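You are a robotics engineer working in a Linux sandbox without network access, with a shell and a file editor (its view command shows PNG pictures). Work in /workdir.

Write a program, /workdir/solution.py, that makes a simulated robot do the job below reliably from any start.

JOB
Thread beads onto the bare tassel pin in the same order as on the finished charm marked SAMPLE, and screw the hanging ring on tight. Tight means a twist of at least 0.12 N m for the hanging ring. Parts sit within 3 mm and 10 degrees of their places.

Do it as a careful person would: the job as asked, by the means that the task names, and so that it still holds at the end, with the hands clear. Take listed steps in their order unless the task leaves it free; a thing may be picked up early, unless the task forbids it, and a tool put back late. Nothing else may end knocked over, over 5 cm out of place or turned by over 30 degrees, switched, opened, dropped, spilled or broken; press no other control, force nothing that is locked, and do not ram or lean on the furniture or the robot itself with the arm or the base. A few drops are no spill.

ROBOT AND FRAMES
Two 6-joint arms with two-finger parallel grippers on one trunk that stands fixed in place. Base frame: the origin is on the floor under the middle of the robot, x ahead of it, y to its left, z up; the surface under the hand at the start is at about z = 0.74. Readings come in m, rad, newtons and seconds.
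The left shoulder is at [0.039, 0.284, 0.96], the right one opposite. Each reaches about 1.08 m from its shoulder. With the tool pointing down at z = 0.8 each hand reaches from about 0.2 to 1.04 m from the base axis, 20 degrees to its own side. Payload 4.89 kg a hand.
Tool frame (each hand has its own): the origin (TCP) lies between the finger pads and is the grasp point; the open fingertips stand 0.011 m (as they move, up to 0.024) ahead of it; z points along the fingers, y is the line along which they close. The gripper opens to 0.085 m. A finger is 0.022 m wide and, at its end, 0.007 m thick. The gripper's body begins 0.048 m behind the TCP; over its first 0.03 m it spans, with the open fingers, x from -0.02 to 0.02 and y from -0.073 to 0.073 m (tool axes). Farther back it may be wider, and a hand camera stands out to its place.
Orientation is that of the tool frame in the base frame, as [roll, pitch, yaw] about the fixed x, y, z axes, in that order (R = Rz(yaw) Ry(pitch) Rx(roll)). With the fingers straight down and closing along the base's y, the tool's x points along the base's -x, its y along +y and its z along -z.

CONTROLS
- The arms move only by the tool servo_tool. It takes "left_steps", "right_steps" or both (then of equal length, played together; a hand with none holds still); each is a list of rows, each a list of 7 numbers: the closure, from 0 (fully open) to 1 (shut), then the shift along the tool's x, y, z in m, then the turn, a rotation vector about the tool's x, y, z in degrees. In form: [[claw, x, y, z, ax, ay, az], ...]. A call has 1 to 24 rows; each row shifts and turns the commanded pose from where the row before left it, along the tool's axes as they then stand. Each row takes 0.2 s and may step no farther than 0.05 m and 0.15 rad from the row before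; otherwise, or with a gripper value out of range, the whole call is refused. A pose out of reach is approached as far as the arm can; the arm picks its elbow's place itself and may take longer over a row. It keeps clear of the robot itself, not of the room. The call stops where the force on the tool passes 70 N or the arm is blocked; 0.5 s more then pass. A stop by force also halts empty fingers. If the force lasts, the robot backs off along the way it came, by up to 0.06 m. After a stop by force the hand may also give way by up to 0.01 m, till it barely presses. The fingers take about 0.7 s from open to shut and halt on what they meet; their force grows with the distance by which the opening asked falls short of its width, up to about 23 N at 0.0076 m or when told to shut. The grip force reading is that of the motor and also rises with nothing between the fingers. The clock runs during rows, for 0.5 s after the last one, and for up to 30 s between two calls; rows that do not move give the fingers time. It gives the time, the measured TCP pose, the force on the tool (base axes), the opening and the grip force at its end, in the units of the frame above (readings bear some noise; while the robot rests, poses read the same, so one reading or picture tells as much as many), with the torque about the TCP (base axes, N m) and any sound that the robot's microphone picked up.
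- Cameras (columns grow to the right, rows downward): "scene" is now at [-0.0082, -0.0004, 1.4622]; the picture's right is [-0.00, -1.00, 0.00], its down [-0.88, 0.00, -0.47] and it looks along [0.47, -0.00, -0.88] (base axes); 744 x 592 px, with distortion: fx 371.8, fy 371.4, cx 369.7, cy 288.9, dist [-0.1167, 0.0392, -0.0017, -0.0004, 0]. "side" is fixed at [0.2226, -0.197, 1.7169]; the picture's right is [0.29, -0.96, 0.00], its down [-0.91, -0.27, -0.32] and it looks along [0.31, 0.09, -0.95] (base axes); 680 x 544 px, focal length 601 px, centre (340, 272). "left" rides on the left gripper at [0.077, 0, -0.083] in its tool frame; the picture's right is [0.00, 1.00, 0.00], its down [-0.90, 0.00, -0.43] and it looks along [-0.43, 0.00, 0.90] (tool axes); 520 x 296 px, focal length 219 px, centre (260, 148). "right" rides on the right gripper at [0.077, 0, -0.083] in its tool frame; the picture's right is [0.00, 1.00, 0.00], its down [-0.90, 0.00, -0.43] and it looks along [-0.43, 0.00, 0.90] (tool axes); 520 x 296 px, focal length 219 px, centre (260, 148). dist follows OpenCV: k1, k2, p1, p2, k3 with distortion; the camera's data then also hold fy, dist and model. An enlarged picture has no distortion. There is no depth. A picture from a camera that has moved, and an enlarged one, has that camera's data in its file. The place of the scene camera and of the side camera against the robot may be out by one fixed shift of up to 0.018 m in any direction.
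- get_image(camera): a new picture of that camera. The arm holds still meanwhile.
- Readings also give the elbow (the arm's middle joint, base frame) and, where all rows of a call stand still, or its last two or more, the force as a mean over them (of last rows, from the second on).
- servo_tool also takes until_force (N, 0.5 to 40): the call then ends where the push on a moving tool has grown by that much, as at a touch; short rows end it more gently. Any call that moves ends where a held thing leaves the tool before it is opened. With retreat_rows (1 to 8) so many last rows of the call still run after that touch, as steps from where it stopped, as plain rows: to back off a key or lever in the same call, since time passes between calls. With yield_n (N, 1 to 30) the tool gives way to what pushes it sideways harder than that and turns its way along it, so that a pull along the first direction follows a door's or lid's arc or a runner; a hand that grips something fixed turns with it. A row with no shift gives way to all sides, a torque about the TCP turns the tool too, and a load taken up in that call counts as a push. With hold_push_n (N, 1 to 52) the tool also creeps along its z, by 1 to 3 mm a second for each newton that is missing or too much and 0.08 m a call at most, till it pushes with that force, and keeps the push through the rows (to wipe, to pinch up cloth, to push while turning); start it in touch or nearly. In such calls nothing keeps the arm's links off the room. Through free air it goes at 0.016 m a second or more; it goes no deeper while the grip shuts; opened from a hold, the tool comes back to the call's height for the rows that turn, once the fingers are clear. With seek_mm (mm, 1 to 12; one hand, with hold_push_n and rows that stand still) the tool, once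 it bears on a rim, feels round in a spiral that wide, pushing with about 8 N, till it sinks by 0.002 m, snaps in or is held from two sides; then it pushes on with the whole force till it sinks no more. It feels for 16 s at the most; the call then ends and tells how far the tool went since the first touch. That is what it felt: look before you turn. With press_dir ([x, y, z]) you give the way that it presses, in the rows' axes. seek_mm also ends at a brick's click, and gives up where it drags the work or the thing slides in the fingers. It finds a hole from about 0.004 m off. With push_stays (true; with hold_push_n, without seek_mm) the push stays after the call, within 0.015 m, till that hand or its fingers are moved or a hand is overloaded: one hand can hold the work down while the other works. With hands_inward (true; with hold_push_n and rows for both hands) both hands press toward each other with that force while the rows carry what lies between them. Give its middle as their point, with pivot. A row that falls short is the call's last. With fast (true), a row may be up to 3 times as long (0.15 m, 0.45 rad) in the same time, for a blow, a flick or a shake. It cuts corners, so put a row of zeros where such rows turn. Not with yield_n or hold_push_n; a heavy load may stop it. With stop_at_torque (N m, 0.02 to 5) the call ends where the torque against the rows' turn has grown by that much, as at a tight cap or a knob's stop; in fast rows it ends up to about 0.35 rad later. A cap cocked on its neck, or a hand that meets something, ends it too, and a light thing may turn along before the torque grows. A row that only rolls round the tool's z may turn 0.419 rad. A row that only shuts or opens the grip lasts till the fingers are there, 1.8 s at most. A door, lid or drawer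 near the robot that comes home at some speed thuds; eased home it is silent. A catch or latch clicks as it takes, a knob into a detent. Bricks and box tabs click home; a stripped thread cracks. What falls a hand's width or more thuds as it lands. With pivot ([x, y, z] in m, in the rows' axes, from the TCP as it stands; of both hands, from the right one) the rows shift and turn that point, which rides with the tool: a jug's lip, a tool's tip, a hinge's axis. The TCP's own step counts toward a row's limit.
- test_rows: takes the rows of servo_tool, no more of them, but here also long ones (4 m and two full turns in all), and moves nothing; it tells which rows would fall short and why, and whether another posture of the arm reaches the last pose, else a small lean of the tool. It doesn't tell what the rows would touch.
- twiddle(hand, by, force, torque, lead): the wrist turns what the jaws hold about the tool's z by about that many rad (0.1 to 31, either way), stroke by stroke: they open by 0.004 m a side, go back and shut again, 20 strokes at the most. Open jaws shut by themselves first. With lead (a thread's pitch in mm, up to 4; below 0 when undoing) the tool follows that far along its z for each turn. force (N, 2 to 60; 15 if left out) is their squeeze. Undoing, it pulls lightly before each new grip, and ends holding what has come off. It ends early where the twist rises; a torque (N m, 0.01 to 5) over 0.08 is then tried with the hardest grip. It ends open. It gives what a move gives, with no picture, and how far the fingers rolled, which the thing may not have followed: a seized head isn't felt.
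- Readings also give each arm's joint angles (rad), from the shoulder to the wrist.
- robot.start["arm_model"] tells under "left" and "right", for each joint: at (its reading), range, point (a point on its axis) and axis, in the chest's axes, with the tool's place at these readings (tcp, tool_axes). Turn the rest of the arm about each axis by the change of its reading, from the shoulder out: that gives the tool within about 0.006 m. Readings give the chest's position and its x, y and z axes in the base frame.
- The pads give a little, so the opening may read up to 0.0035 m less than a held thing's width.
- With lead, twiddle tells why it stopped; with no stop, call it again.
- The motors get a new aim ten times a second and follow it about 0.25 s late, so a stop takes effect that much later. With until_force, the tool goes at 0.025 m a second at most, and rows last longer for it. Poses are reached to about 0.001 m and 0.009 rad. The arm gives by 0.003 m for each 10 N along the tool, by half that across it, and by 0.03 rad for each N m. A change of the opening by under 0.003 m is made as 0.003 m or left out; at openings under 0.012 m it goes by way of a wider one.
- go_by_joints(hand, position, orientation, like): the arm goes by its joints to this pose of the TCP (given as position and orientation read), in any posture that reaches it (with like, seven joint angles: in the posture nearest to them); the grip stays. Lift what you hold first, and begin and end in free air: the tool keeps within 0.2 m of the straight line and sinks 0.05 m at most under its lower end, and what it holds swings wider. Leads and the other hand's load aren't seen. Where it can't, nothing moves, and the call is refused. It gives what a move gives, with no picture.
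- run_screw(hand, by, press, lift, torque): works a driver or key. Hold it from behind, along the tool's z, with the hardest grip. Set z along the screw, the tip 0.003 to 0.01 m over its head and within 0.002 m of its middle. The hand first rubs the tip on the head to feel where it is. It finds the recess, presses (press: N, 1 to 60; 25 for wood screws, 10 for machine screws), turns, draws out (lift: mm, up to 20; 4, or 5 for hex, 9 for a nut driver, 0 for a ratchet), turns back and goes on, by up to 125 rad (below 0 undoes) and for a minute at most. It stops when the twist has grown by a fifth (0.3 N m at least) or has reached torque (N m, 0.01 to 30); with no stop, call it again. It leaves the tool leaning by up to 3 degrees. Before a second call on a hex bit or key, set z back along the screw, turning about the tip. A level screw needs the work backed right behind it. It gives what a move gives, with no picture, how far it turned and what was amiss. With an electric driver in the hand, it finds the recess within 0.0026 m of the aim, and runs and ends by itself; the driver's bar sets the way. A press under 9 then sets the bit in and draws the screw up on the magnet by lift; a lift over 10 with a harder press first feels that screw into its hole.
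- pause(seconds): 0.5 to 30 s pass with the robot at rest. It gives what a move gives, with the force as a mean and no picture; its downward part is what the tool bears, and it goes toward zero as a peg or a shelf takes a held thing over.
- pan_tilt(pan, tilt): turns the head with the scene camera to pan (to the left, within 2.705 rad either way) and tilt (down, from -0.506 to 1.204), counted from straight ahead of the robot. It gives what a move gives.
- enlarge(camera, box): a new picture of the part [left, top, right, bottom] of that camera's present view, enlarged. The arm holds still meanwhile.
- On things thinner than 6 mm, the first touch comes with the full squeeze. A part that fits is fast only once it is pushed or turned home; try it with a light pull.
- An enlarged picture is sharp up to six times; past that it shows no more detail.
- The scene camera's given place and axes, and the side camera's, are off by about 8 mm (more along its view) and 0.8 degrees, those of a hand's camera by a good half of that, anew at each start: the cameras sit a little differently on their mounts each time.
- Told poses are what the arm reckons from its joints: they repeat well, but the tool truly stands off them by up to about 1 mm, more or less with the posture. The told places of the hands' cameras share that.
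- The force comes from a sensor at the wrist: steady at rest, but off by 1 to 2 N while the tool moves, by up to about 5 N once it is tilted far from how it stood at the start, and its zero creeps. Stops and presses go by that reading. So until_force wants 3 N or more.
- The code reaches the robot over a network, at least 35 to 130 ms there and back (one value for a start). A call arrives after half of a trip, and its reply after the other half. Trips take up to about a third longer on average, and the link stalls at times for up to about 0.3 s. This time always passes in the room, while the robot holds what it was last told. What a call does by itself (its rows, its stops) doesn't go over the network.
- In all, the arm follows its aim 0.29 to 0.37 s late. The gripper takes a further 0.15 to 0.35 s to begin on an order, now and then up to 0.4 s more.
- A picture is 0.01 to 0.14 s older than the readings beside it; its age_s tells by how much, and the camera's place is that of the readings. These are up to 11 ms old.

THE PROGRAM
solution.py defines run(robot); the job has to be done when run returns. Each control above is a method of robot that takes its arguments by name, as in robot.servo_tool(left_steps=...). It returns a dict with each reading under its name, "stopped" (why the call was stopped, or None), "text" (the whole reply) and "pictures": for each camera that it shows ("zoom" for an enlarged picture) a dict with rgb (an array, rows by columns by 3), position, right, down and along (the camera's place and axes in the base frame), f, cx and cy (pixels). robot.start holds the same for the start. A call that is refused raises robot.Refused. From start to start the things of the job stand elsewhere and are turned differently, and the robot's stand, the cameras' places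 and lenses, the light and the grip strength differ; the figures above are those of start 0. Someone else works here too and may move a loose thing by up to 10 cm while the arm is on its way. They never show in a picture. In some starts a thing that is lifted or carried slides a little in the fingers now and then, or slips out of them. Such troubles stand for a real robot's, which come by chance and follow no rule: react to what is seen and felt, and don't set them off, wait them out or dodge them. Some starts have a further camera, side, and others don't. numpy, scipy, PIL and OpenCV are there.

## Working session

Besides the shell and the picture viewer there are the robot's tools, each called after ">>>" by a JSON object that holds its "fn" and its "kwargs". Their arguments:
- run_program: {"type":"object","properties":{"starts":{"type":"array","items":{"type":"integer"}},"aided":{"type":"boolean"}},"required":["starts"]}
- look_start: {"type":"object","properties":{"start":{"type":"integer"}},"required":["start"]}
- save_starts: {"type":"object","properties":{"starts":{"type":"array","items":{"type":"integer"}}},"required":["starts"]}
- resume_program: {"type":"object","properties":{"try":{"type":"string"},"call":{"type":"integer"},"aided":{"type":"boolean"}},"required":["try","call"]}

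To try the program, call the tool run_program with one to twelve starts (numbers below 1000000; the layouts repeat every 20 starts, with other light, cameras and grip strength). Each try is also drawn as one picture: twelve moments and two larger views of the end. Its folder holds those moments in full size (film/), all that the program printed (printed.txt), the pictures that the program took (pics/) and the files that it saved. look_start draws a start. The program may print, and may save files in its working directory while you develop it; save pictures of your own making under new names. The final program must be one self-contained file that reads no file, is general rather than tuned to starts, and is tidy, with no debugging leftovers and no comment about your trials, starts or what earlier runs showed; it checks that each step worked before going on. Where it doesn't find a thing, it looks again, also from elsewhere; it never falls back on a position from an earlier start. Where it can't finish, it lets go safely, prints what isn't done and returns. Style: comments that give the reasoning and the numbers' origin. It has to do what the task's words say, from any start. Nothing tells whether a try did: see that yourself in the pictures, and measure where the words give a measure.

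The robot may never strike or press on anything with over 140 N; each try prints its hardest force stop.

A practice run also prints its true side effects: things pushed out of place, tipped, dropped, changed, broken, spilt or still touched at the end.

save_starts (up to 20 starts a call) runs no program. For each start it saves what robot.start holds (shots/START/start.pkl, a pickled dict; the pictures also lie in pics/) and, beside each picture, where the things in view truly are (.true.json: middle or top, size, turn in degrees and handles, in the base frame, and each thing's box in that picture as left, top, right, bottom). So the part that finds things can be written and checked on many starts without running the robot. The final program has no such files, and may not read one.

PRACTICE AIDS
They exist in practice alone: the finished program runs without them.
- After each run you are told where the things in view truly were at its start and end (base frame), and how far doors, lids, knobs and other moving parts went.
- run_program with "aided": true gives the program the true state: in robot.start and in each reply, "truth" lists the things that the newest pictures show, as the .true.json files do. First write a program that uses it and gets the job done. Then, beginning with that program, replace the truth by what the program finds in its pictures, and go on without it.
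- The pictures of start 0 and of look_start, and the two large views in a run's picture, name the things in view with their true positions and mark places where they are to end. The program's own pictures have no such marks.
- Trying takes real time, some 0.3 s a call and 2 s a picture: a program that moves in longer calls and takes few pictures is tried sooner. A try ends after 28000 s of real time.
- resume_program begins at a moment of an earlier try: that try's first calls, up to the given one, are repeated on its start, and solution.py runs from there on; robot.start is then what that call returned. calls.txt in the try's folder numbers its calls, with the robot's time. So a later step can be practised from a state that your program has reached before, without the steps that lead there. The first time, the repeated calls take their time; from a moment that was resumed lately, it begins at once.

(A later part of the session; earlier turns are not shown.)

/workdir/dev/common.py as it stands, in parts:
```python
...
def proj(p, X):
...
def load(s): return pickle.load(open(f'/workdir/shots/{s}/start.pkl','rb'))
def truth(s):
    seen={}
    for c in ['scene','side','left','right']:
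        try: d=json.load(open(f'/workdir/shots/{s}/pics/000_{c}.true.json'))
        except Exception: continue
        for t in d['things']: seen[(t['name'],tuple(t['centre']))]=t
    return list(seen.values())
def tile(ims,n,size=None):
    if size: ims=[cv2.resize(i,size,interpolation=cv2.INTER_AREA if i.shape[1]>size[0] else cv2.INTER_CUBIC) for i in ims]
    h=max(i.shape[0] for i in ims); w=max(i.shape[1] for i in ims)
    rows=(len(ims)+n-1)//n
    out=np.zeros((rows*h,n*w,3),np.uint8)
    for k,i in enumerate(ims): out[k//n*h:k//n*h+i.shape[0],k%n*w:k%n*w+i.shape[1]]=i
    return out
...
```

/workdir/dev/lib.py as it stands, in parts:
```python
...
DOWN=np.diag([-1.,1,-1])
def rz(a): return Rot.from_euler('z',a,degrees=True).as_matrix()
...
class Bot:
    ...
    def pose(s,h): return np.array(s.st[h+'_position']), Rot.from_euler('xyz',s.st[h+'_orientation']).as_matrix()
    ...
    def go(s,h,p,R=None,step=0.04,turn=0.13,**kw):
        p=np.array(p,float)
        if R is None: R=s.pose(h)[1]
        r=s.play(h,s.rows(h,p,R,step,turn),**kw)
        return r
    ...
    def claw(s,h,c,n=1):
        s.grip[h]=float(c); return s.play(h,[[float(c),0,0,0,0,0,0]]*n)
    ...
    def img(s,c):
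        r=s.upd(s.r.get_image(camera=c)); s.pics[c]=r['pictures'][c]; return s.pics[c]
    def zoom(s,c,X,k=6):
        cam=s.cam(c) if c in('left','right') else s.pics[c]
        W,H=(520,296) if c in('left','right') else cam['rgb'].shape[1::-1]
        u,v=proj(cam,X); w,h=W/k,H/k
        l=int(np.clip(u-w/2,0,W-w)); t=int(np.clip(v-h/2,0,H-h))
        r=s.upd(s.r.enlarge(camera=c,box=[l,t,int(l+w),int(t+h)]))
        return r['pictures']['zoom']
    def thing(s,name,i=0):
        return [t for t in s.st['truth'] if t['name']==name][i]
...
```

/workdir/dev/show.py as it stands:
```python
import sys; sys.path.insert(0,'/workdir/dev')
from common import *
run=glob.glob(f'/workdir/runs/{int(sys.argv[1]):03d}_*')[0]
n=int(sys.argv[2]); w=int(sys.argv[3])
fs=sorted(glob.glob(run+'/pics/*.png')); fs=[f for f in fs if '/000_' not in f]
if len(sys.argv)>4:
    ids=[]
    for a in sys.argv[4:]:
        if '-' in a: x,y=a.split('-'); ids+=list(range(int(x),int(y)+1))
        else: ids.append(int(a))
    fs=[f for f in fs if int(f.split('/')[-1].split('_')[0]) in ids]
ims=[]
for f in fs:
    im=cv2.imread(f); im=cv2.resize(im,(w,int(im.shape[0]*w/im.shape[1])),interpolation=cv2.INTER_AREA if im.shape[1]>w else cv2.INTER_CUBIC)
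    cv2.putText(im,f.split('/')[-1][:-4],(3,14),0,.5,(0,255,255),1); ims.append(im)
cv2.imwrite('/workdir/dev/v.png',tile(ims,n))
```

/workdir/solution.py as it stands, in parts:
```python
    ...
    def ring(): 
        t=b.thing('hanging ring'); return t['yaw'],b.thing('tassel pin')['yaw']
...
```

```bash
cd /workdir
python3 -c "
import sys; sys.path.insert(0,'dev')
from common import *
def ortho(p,o,yaw,z=0.74,res=0.002):
    c,s=np.cos(yaw),np.sin(yaw)
    X,Y=np.meshgrid(np.arange(0.35,-0.6,-res),np.arange(0.6,-0.6,-res),indexing='ij')
    P=np.stack([o[0]+c*X-s*Y,o[1]+s*X+c*Y,np.full_like(X,z)],-1)
    uv=proj(p,P).astype(np.float32)-0.5
    return cv2.remap(p['rgb'][:,:,::-1],uv[...,0],uv[...,1],cv2.INTER_LINEAR)
ims=[]
for s in (0,2,3,12,13,14,15,19,6):
    d=load(s); T={t['name']:t for t in truth(s)}
    im=ortho(d['pictures']['scene'],T['tassel pin']['centre'],np.radians(T['tassel pin']['yaw']+90))
    for x in np.arange(-0.5,0.35,0.1):
        r=int(round((0.35-x)/0.002)); cv2.line(im,(0,r),(12,r),(0,255,0),1); cv2.putText(im,'%.1f'%x,(14,r+4),0,.35,(0,255,0))
    for y in np.arange(-0.5,0.6,0.1):
        r=int(round((0.6-y)/0.002)); cv2.line(im,(r,0),(r,12),(0,255,0),1); cv2.putText(im,'%.1f'%y,(r-10,22),0,.35,(0,255,0))
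    cv2.polylines(im,[np.array([[0,50],[550,50],[550,300],[0,300]])],False,(255,255,0),1)
    cv2.putText(im,str(s),(550,460),0,1,(0,0,255),2)
    ims.append(im)
cv2.imwrite('dev/v.png',tile(ims,3))
"
```

```text
(no output)
```

View /workdir/dev/v.png

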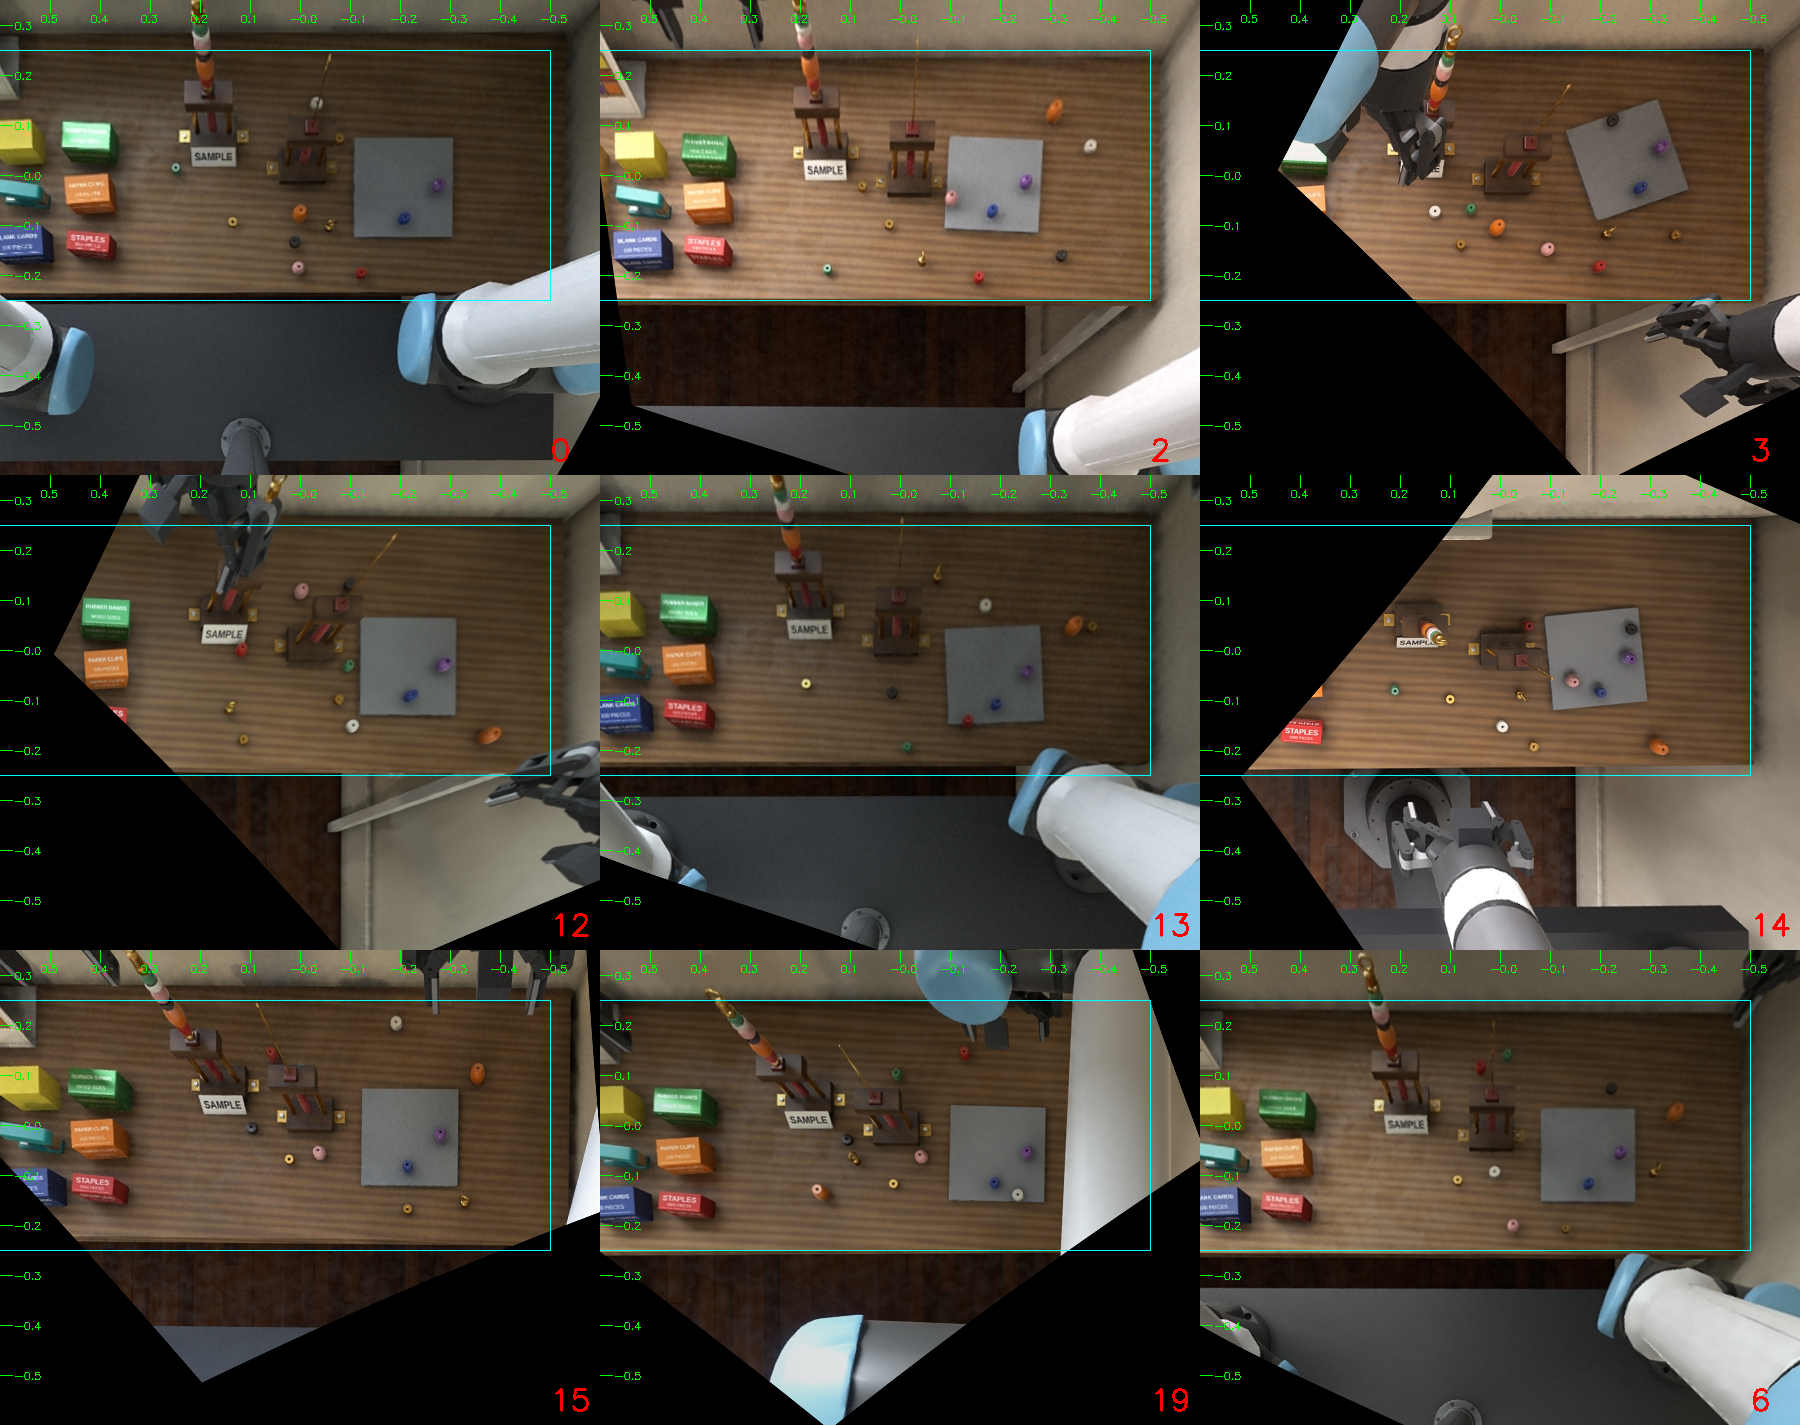

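```bash
cd /workdir; cat >> dev/lib.py <<'EOF'
CAMR=np.array([[0,1,0],[-.9026,0,-.4305],[-.4305,0,.9026]]).T; CAMP=np.array([.077,0,-.083])
def look_pose(eye,target,down_hint):
    """tool pose with the camera at eye looking at target; picture-down along hint"""
    a=np.array(target,float)-eye; a/=np.linalg.norm(a)
    d=np.array(down_hint,float); d=d-a*(d@a); d/=np.linalg.norm(d); r=np.cross(d,a)
    R=np.stack([r,d,a],1)@CAMR.T
    return np.array(eye)-R@CAMP,R
def keep(b,tag,p,h=None,**kw):
    q={k:v for k,v in p.items()}; q['tag']=tag; q['hand']=h
    q['st']={k:v for k,v in b.st.items() if k not in('pictures','text','arm_model')}; q.update(kw); b.log.append(q); return p
def dump(b,name):
    for q in b.log:
        if q['rgb'].ndim==3: q['rgb']=cv2.imencode('.png',q['rgb'])[1].ravel()
    pickle.dump(b.log,open(name,'wb'))
def undump(name):
    L=pickle.load(open(name,'rb'))
    for q in L: q['rgb']=cv2.imdecode(q['rgb'],1)
    return L
EOF
cat > solution.py <<'EOF'
import sys; sys.path.insert(0,'/workdir/dev')
from lib import *
def run(robot):
    b=Bot(robot)
    pin=np.array(b.thing('tassel pin')['centre']); pin[2]=0.977
    smp=np.array(b.thing('finished charm')['centre'])
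    b.go('left',[0.45,0.35,1.15],DOWN); b.go('right',[0.5,-0.2,1.15],DOWN)
    for h in ('left','right'):
        for c in (0,0.5,1):
            b.claw(h,c,1); p,R=b.pose(h); g=b.st[h+'_finger_gap']
            if c<0.2:
                for s in (-1,1): keep(b,'finger',b.zoom(h,p+R@[0.011,s*g/2,0],3),h)
            keep(b,'finger',b.zoom(h,p+R@[0.011,0,0.003],2 if c<0.2 else 3),h)
    h='right'; b.claw(h,0.6)
    for yaw in (0,60,120,-60,-120):
        R=rz(yaw)@DOWN
        for dz in (0.05,0.12):
            b.go(h,pin+[0,0,dz],R); keep(b,'tip',b.zoom(h,pin,6),h)
    b.go(h,[0.5,-0.2,1.15],DOWN)
    # the gripper from the side and from the front, by the other hand
    b.go(h,[0.5,-0.1,1.12],DOWN)
    p,R=look_pose(np.array([0.47,0.25,1.25]),[0.47,-0.1,1.22],[0,0,-1]); b.go('left',p,R); 
    keep(b,'grip',b.zoom('left',[0.47,-0.1,1.22],1.2),'left')
    b.go(h,[0.5,-0.1,1.12],rz(90)@DOWN); keep(b,'grip',b.zoom('left',[0.47,-0.1,1.22],1.2),'left')
    b.go(h,[0.45,-0.35,1.15],DOWN); b.go('left',[0.45,0.35,1.15],DOWN)
    # stands
    for eye,tg,hint in (([-0.25,0,1.1],[0,0,0.86],[1,0,1]),([-0.1,-0.25,1.1],[0,0,0.86],[0,1,1]),([-0.08,0,1.2],[0,0,0.8],[1,0,0])):
        p,R=look_pose(np.array([pin[0]+eye[0],pin[1]+eye[1],eye[2]]),np.array([pin[0],pin[1],tg[2]]),hint)
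        b.go(h,[p[0],p[1],1.15],R); b.go(h,p,R); keep(b,'over',b.img(h),h)
        keep(b,'stand',b.zoom(h,[pin[0],pin[1],0.8],2.5),h); keep(b,'stand',b.zoom(h,[smp[0],smp[1],0.8],2.5),h); keep(b,'sample',b.zoom(h,[smp[0],smp[1],0.93],2.5),h)
        b.go(h,[p[0],p[1],1.15],R)
    dump(b,'log.pkl')
EOF
```

```text
(no output)
```

>>> {"fn": "run_program", "kwargs": {"starts": [5], "aided": true}}

```text
start 5: the program ran to its end; ended at 77 s after 69 calls; force stops 0; side effects: none; picture: runs/010_start5/film.png
truly, at the start (base frame, m): gold spacer bead middle [0.515, -0.056, 0.744], turned -137.0 degrees; red barrel bead middle [0.699, -0.245, 0.749], turned -111.0 degrees; long amber bead middle [0.661, -0.02, 0.755], turned -19.0 degrees; black disc bead middle [0.503, -0.252, 0.75], turned -115.0 degrees; rose quartz bead middle [0.598, -0.248, 0.756], turned 35.0 degrees; white disc bead middle [0.416, -0.072, 0.744], turned -111.0 degrees; green jade bead middle [0.558, 0.155, 0.747], turned -130.0 degrees; gold spacer bead middle [0.521, 0.053, 0.744], turned -41.0 degrees; hanging ring middle [0.552, -0.228, 0.763], turned -51.0 degrees; finished charm middle [0.648, 0.11, 0.885], turned -90.0 degrees; paper clip box middle [0.528, 0.34, 0.76], turned -86.0 degrees; rubber band tin middle [0.623, 0.34, 0.761], turned -93.0 degrees; staple box middle [0.433, 0.34, 0.759], turned -95.0 degrees; tassel pin middle [0.588, -0.06, 0.871], turned -90.0 degrees; purple amethyst bead middle [0.53, -0.329, 0.756], turned 94.0 degrees; blue barrel bead middle [0.464, -0.27, 0.755], turned 94.0 degrees
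truly, at the end (base frame, m): gold spacer bead middle [0.515, -0.056, 0.744], turned -137.0 degrees; red barrel bead middle [0.699, -0.245, 0.749], turned -111.0 degrees; long amber bead middle [0.661, -0.02, 0.755], turned -19.0 degrees; black disc bead middle [0.503, -0.252, 0.75], turned -115.0 degrees; rose quartz bead middle [0.598, -0.248, 0.756], turned 35.0 degrees; white disc bead middle [0.416, -0.072, 0.744], turned -111.0 degrees; green jade bead middle [0.558, 0.155, 0.747], turned -130.0 degrees; gold spacer bead middle [0.521, 0.053, 0.744], turned -41.0 degrees; hanging ring middle [0.552, -0.228, 0.763], turned -51.0 degrees; finished charm middle [0.648, 0.11, 0.885], turned -90.0 degrees; tassel pin middle [0.588, -0.06, 0.871], turned -90.0 degrees; staple box middle [0.433, 0.34, 0.759], turned -95.0 degrees; paper clip box middle [0.528, 0.34, 0.76], turned -86.0 degrees; blank card box middle [0.433, 0.47, 0.76], turned -87.0 degrees; mini stapler middle [0.528, 0.47, 0.763], turned -96.0 degrees; rubber band tin middle [0.623, 0.34, 0.761], turned -93.0 degrees
```

```bash
cd /workdir; ls runs/010_start5; cat runs/010_start5/printed.txt; python3 -c "
import sys; sys.path.insert(0,'dev')
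from lib import *; from common import tile
L=undump('runs/010_start5/log.pkl')
ims=[q['rgb'][:,:,::-1] for q in L if q['tag']=='finger'][4:]+[q['rgb'][:,:,::-1] for q in L if q['tag']=='grip']
cv2.imwrite('dev/v.png',tile(ims,2,(780,444)))
ims=[q['rgb'][:,:,::-1] for q in L if q['tag'] in('over','stand','sample')]
cv2.imwrite('dev/v2.png',tile(ims,4,(440,250)))
"
```

```text
calls.txt
film
film.png
log.pkl
pics
printed.txt
solution.py
```

View /workdir/dev/v.png

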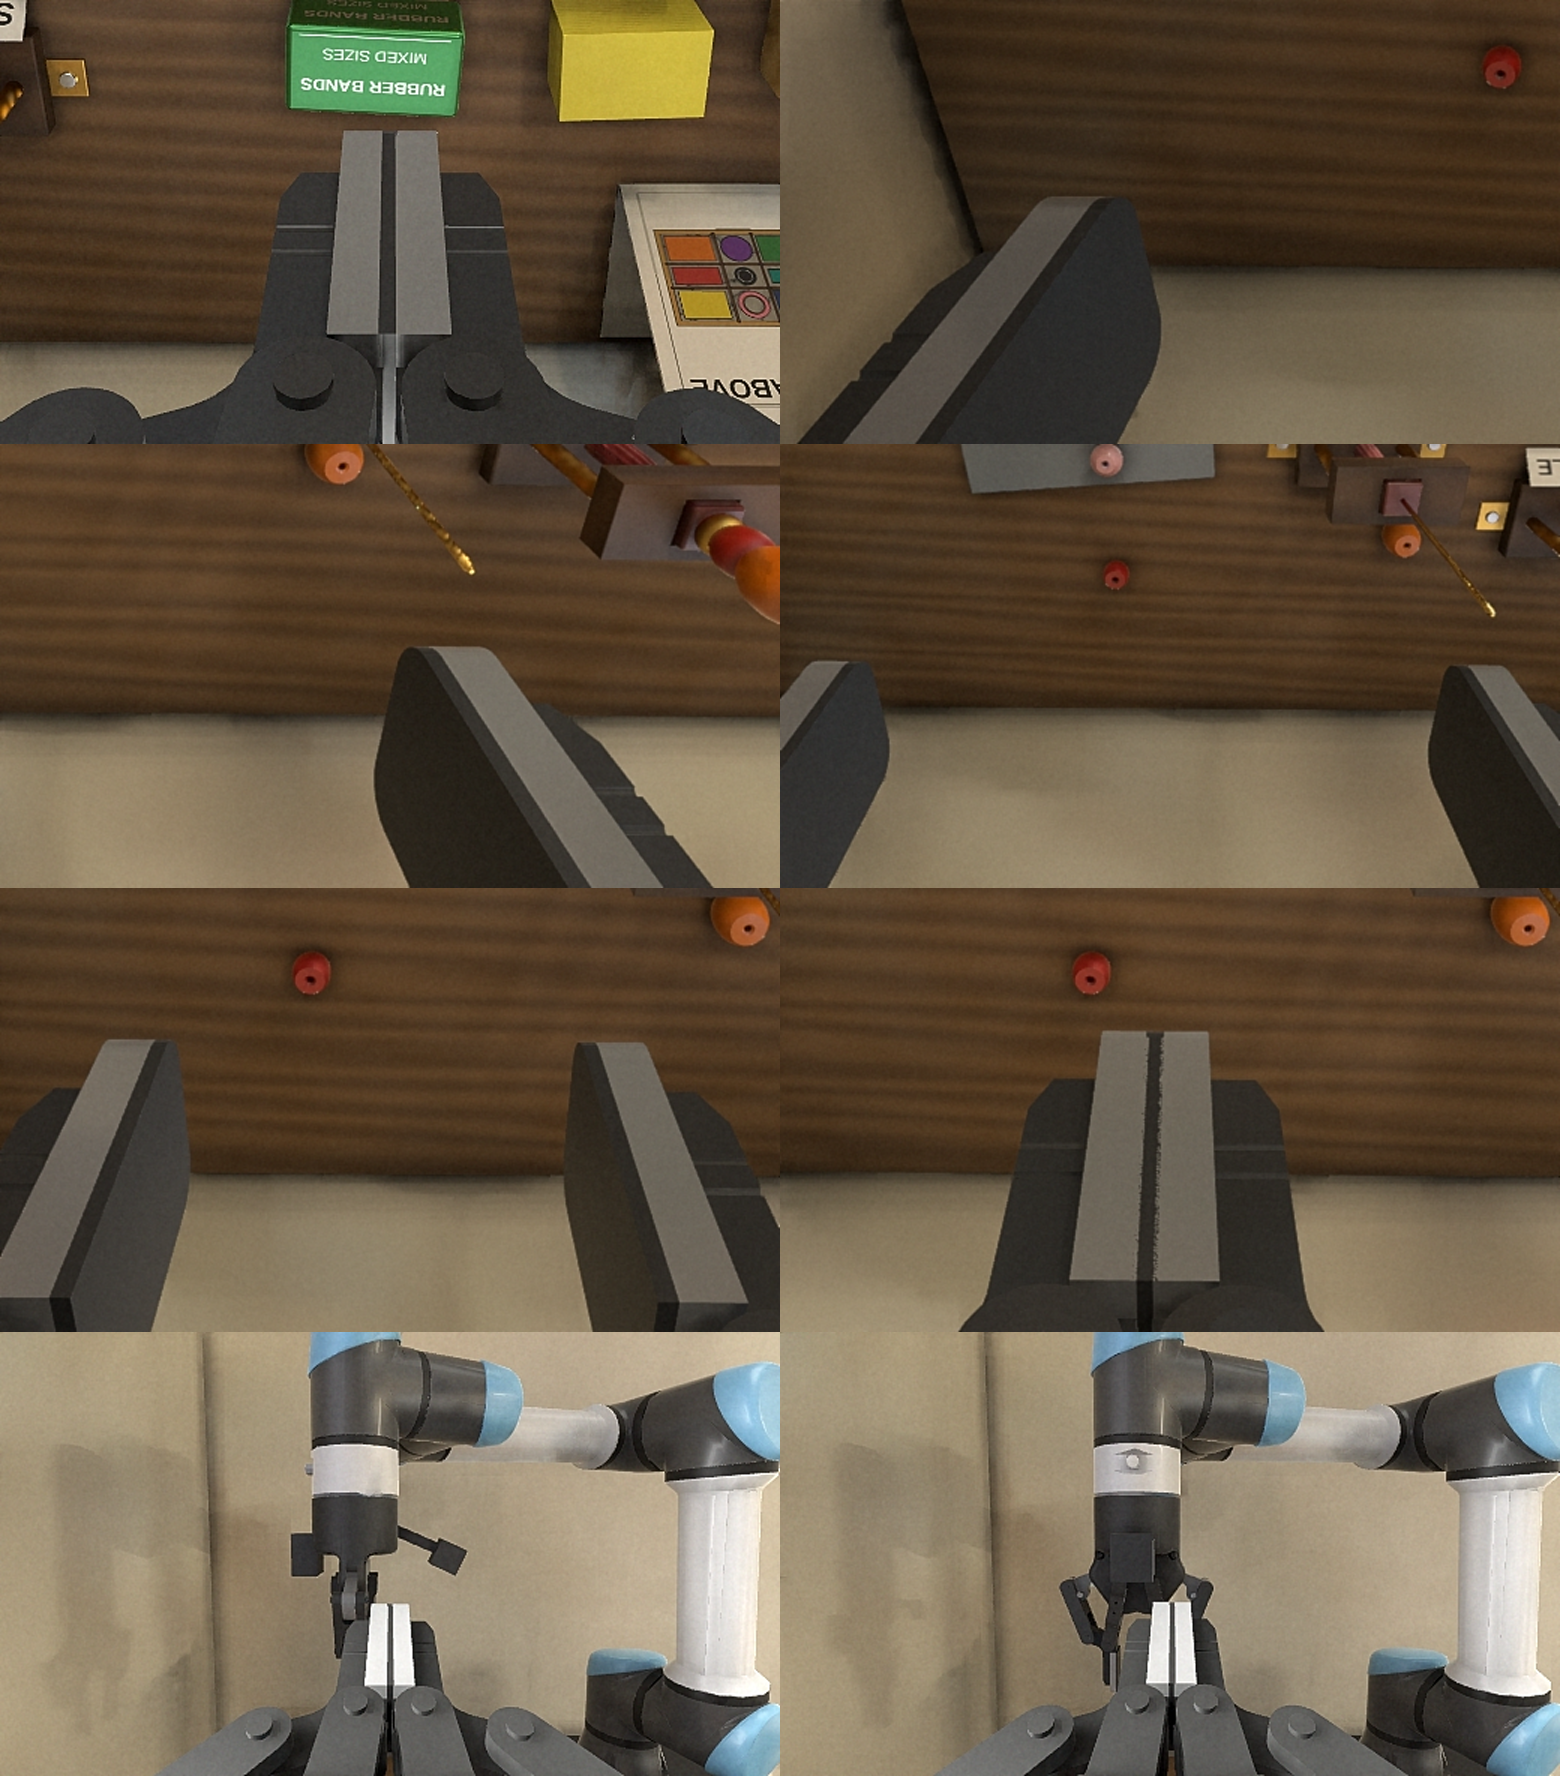

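View /workdir/dev/v2.png

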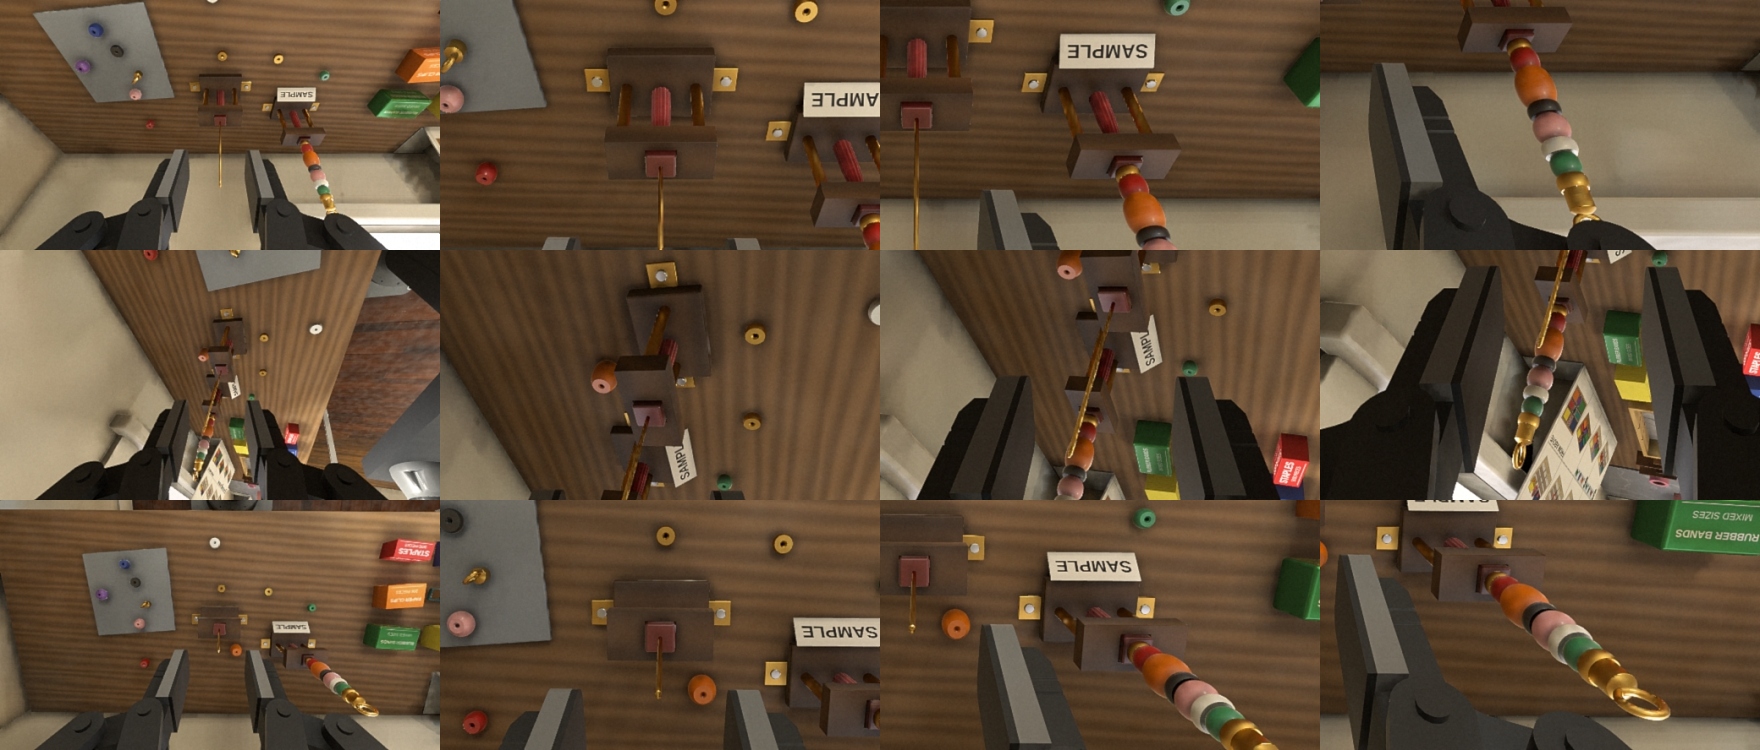

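```bash
cd /workdir; python3 -c "
import sys; sys.path.insert(0,'dev')
from lib import *; from common import tile
L=undump('runs/010_start5/log.pkl')
ims=[]
for q in L:
    if q['tag']=='tip':
        u,v=proj(q,[0.588,-0.06,0.977]); u,v=int(u),int(v)
        im=cv2.getRectSubPix(q['rgb'][:,:,::-1].copy(),(160,160),(u,v)); im=cv2.resize(im,None,fx=2,fy=2,interpolation=cv2.INTER_CUBIC); cv2.drawMarker(im,(160,160),(255,255,0),0,10); ims.append(im); print(u,v,q['f'])
a=tile(ims,5)
G=[q for q in L if q['tag']=='grip']; ims=[]
for k,q in enumerate(G):
    st=q['st']; p=np.array(st['right_position']); R=Rot.from_euler('xyz',st['right_orientation']).as_matrix()
    A,Z=np.meshgrid(np.arange(-0.16,0.16,0.0004),np.arange(-0.2,0.03,0.0004))
    P=p+(A[...,None]*R[:,k]+Z[...,None]*R[:,2]); uv=proj(q,P).astype(np.float32)-.5
    im=cv2.remap(q['rgb'][:,:,::-1],uv[...,0],uv[...,1],cv2.INTER_CUBIC); im=(255*(im/255)**0.6).astype(np.uint8)
    for x in np.arange(-0.14,0.15,0.02):
        c=int(round((x+.16)/.0004)); im[::4,c]=(0,255,0); cv2.putText(im,'%d'%round(x*1000),(c-12,12),0,.4,(0,0,255))
    for z in np.arange(-0.18,0.03,0.02):
        c=int(round((z+.2)/.0004)); im[c,::4]=(0,255,0); cv2.putText(im,'%d'%round(z*1000),(0,c),0,.4,(0,0,255))
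    ims.append(im[:575,:800])
cv2.imwrite('dev/v.png',np.vstack([a,tile(ims,2)]))
"
```

```text
267 153 1324.0
269 150 1324.0
264 153 1324.0
263 151 1324.0
257 149 1324.0
262 154 1324.0
267 145 1324.0
271 149 1324.0
267 143 1324.0
264 147 1324.0
```

View /workdir/dev/v.png

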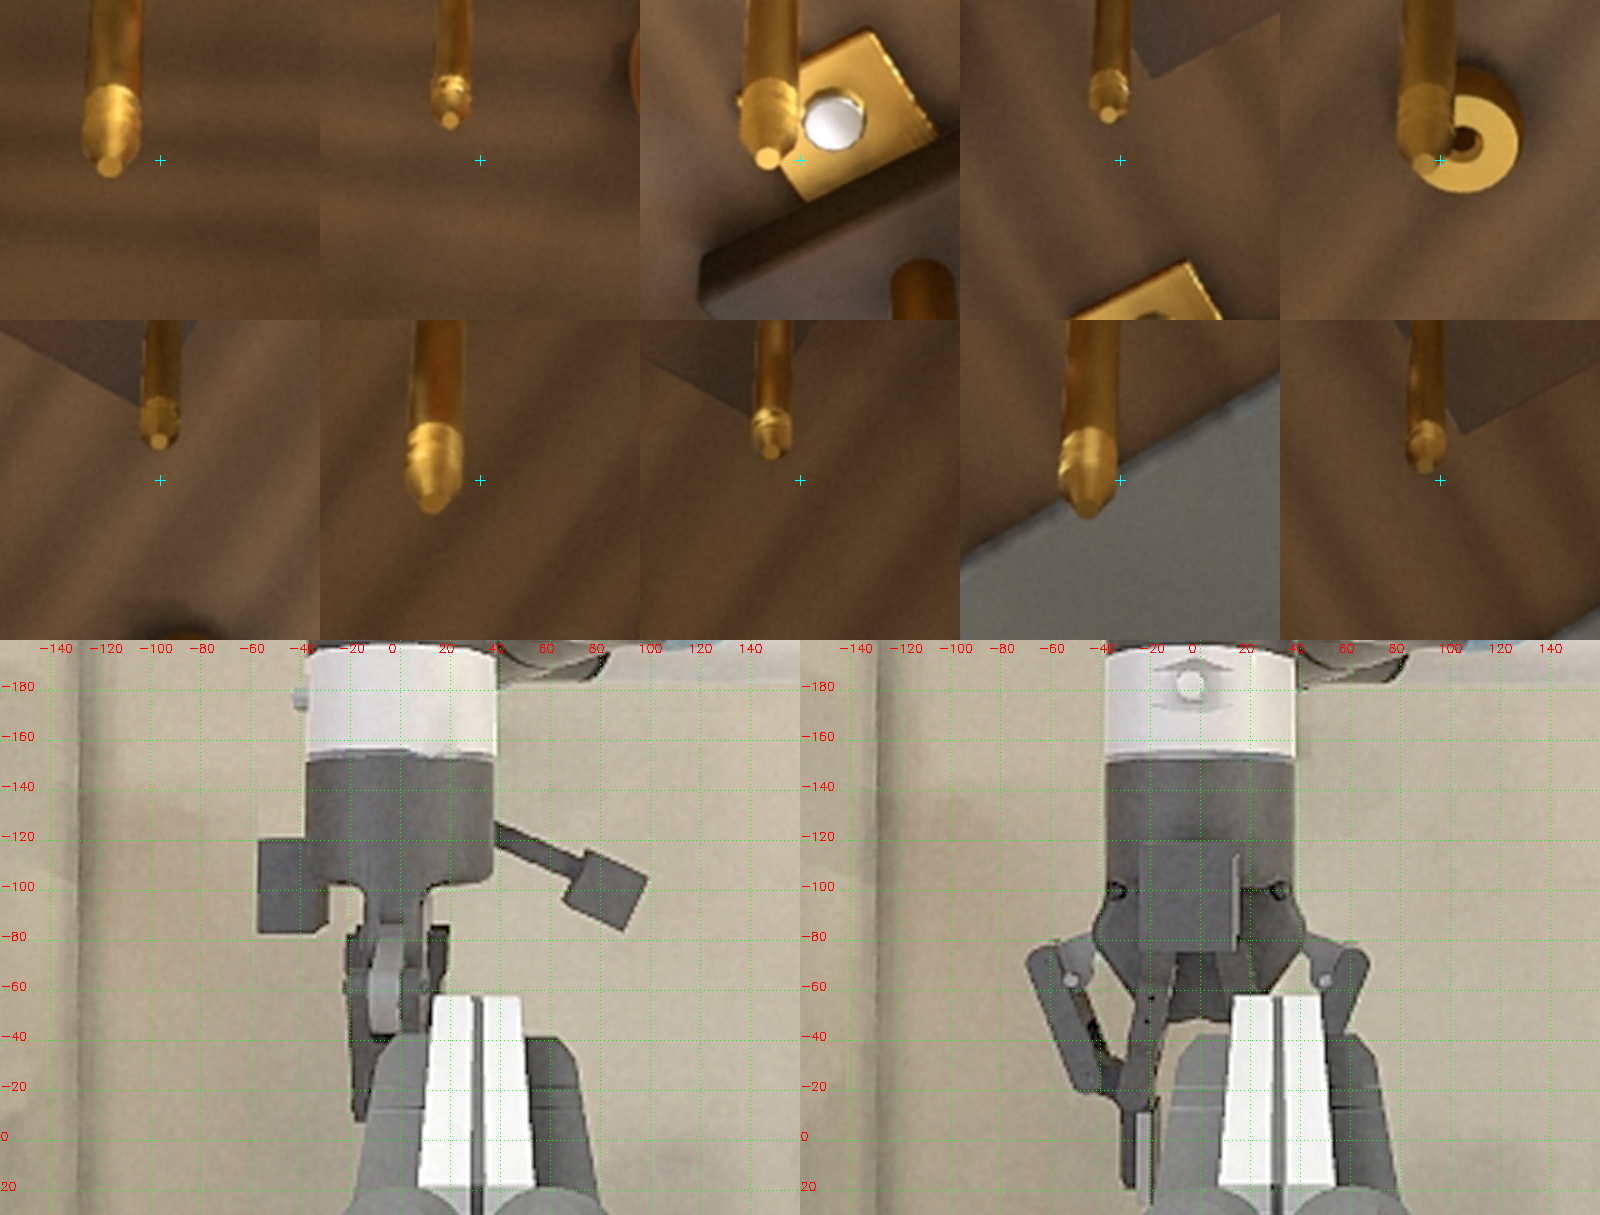

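```bash
cd /workdir
python3 -c "
import sys; sys.path.insert(0,'dev')
from lib import *; from common import load
A=[]
for s in range(20):
    d=load(s)
    for h in ('left','right'):
        p=np.array(d[h+'_position']); R=Rot.from_euler('xyz',d[h+'_orientation']).as_matrix(); c=d['pictures'][h]
        A.append(np.r_[R.T@(c['position']-p),R.T@c['along'],R.T@c['right']])
A=np.array(A); np.set_printoptions(precision=5); print(A.mean(0)); print(A.std(0))
L=undump('runs/010_start5/log.pkl'); A=[]
for c in L:
    h=c['hand']; d=c['st']; p=np.array(d[h+'_position']); R=Rot.from_euler('xyz',d[h+'_orientation']).as_matrix()
    A.append(np.r_[R.T@(c['position']-p),R.T@c['along'],R.T@c['right']])
A=np.array(A); print(A.mean(0)); print(A.std(0))
print([(q['hand'],q['st'][q['hand']+'_finger_gap'],q['f'],q['cx'],q['cy']) for q in L if q['tag']=='finger'])
"
cat > dev/vis0.py <<'EOF'
import numpy as np, cv2
from functools import cached_property
from scipy.spatial.transform import Rotation
def turn(v): return Rotation.from_rotvec(v).as_matrix()
def unit(v): return v/np.maximum(np.linalg.norm(v,axis=-1,keepdims=True),1e-12)
class View:
    def __init__(self, picture):
        self.rgb=picture['rgb']; self.eye=np.array(picture['position'],float)
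        self.axes=np.array([picture['right'],picture['down'],picture['along']],float).T
        self.f=np.array([picture['f'],picture.get('fy',picture['f'])]); self.c=np.array([picture['cx'],picture['cy']])-0.5
        self.dist=picture.get('dist')
    def project(self,X):
        d=(X-self.eye)@self.axes; xy=d[...,:2]/np.maximum(d[...,2:],1e-3)
        return xy*self.f+self.c
    @cached_property
    def tensor(self):
        im=cv2.GaussianBlur(np.sqrt(self.rgb.astype(np.float32)+4)*20,(0,0),1.0)
        gx=cv2.Sobel(im,cv2.CV_32F,1,0,scale=1/8); gy=cv2.Sobel(im,cv2.CV_32F,0,1,scale=1/8)
        return np.dstack([(gx*gx).sum(2),(gx*gy).sum(2),(gy*gy).sum(2)])
def pick(image,uv):
    uv=np.asarray(uv,np.float32); flat=uv.reshape(-1,2); n=len(flat); w=1024
    pad=np.zeros((-(-n//w)*w,2),np.float32); pad[:n]=flat
    out=cv2.remap(image,pad.reshape(-1,w,2),None,cv2.INTER_LINEAR)
    return out.reshape(len(pad),-1)[:n].reshape(uv.shape[:-1]+image.shape[2:])
EOF
```

```text
[ 0.07671 -0.00008 -0.08332 -0.43054  0.00022  0.90257 -0.00013  1.      -0.00031]
[0.00041 0.00035 0.00019 0.00071 0.00126 0.00035 0.00082 0.      0.00131]
[ 0.07706 -0.00004 -0.08329 -0.43035 -0.00075  0.90266 -0.00093  1.       0.00036]
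[0.00032 0.00033 0.00033 0.00081 0.00082 0.00038 0.00053 0.00003 0.0008 ]
[('left', 0.0853, 658.8, 535.0, -2.3), ('left', 0.0853, 658.8, -9.0, -2.3), ('left', 0.0853, 438.4, 262.0, 56.0), ('left', 0.0425, 658.8, 261.5, 9.7), ('left', 0.0, 658.8, 261.5, 9.7), ('right', 0.0853, 658.8, 535.0, -2.3), ('right', 0.0853, 658.8, -9.0, -2.3), ('right', 0.0853, 438.4, 260.0, 56.0), ('right', 0.0431, 658.8, 261.5, 9.7), ('right', 0.0, 658.8, 261.5, 9.7)]
```

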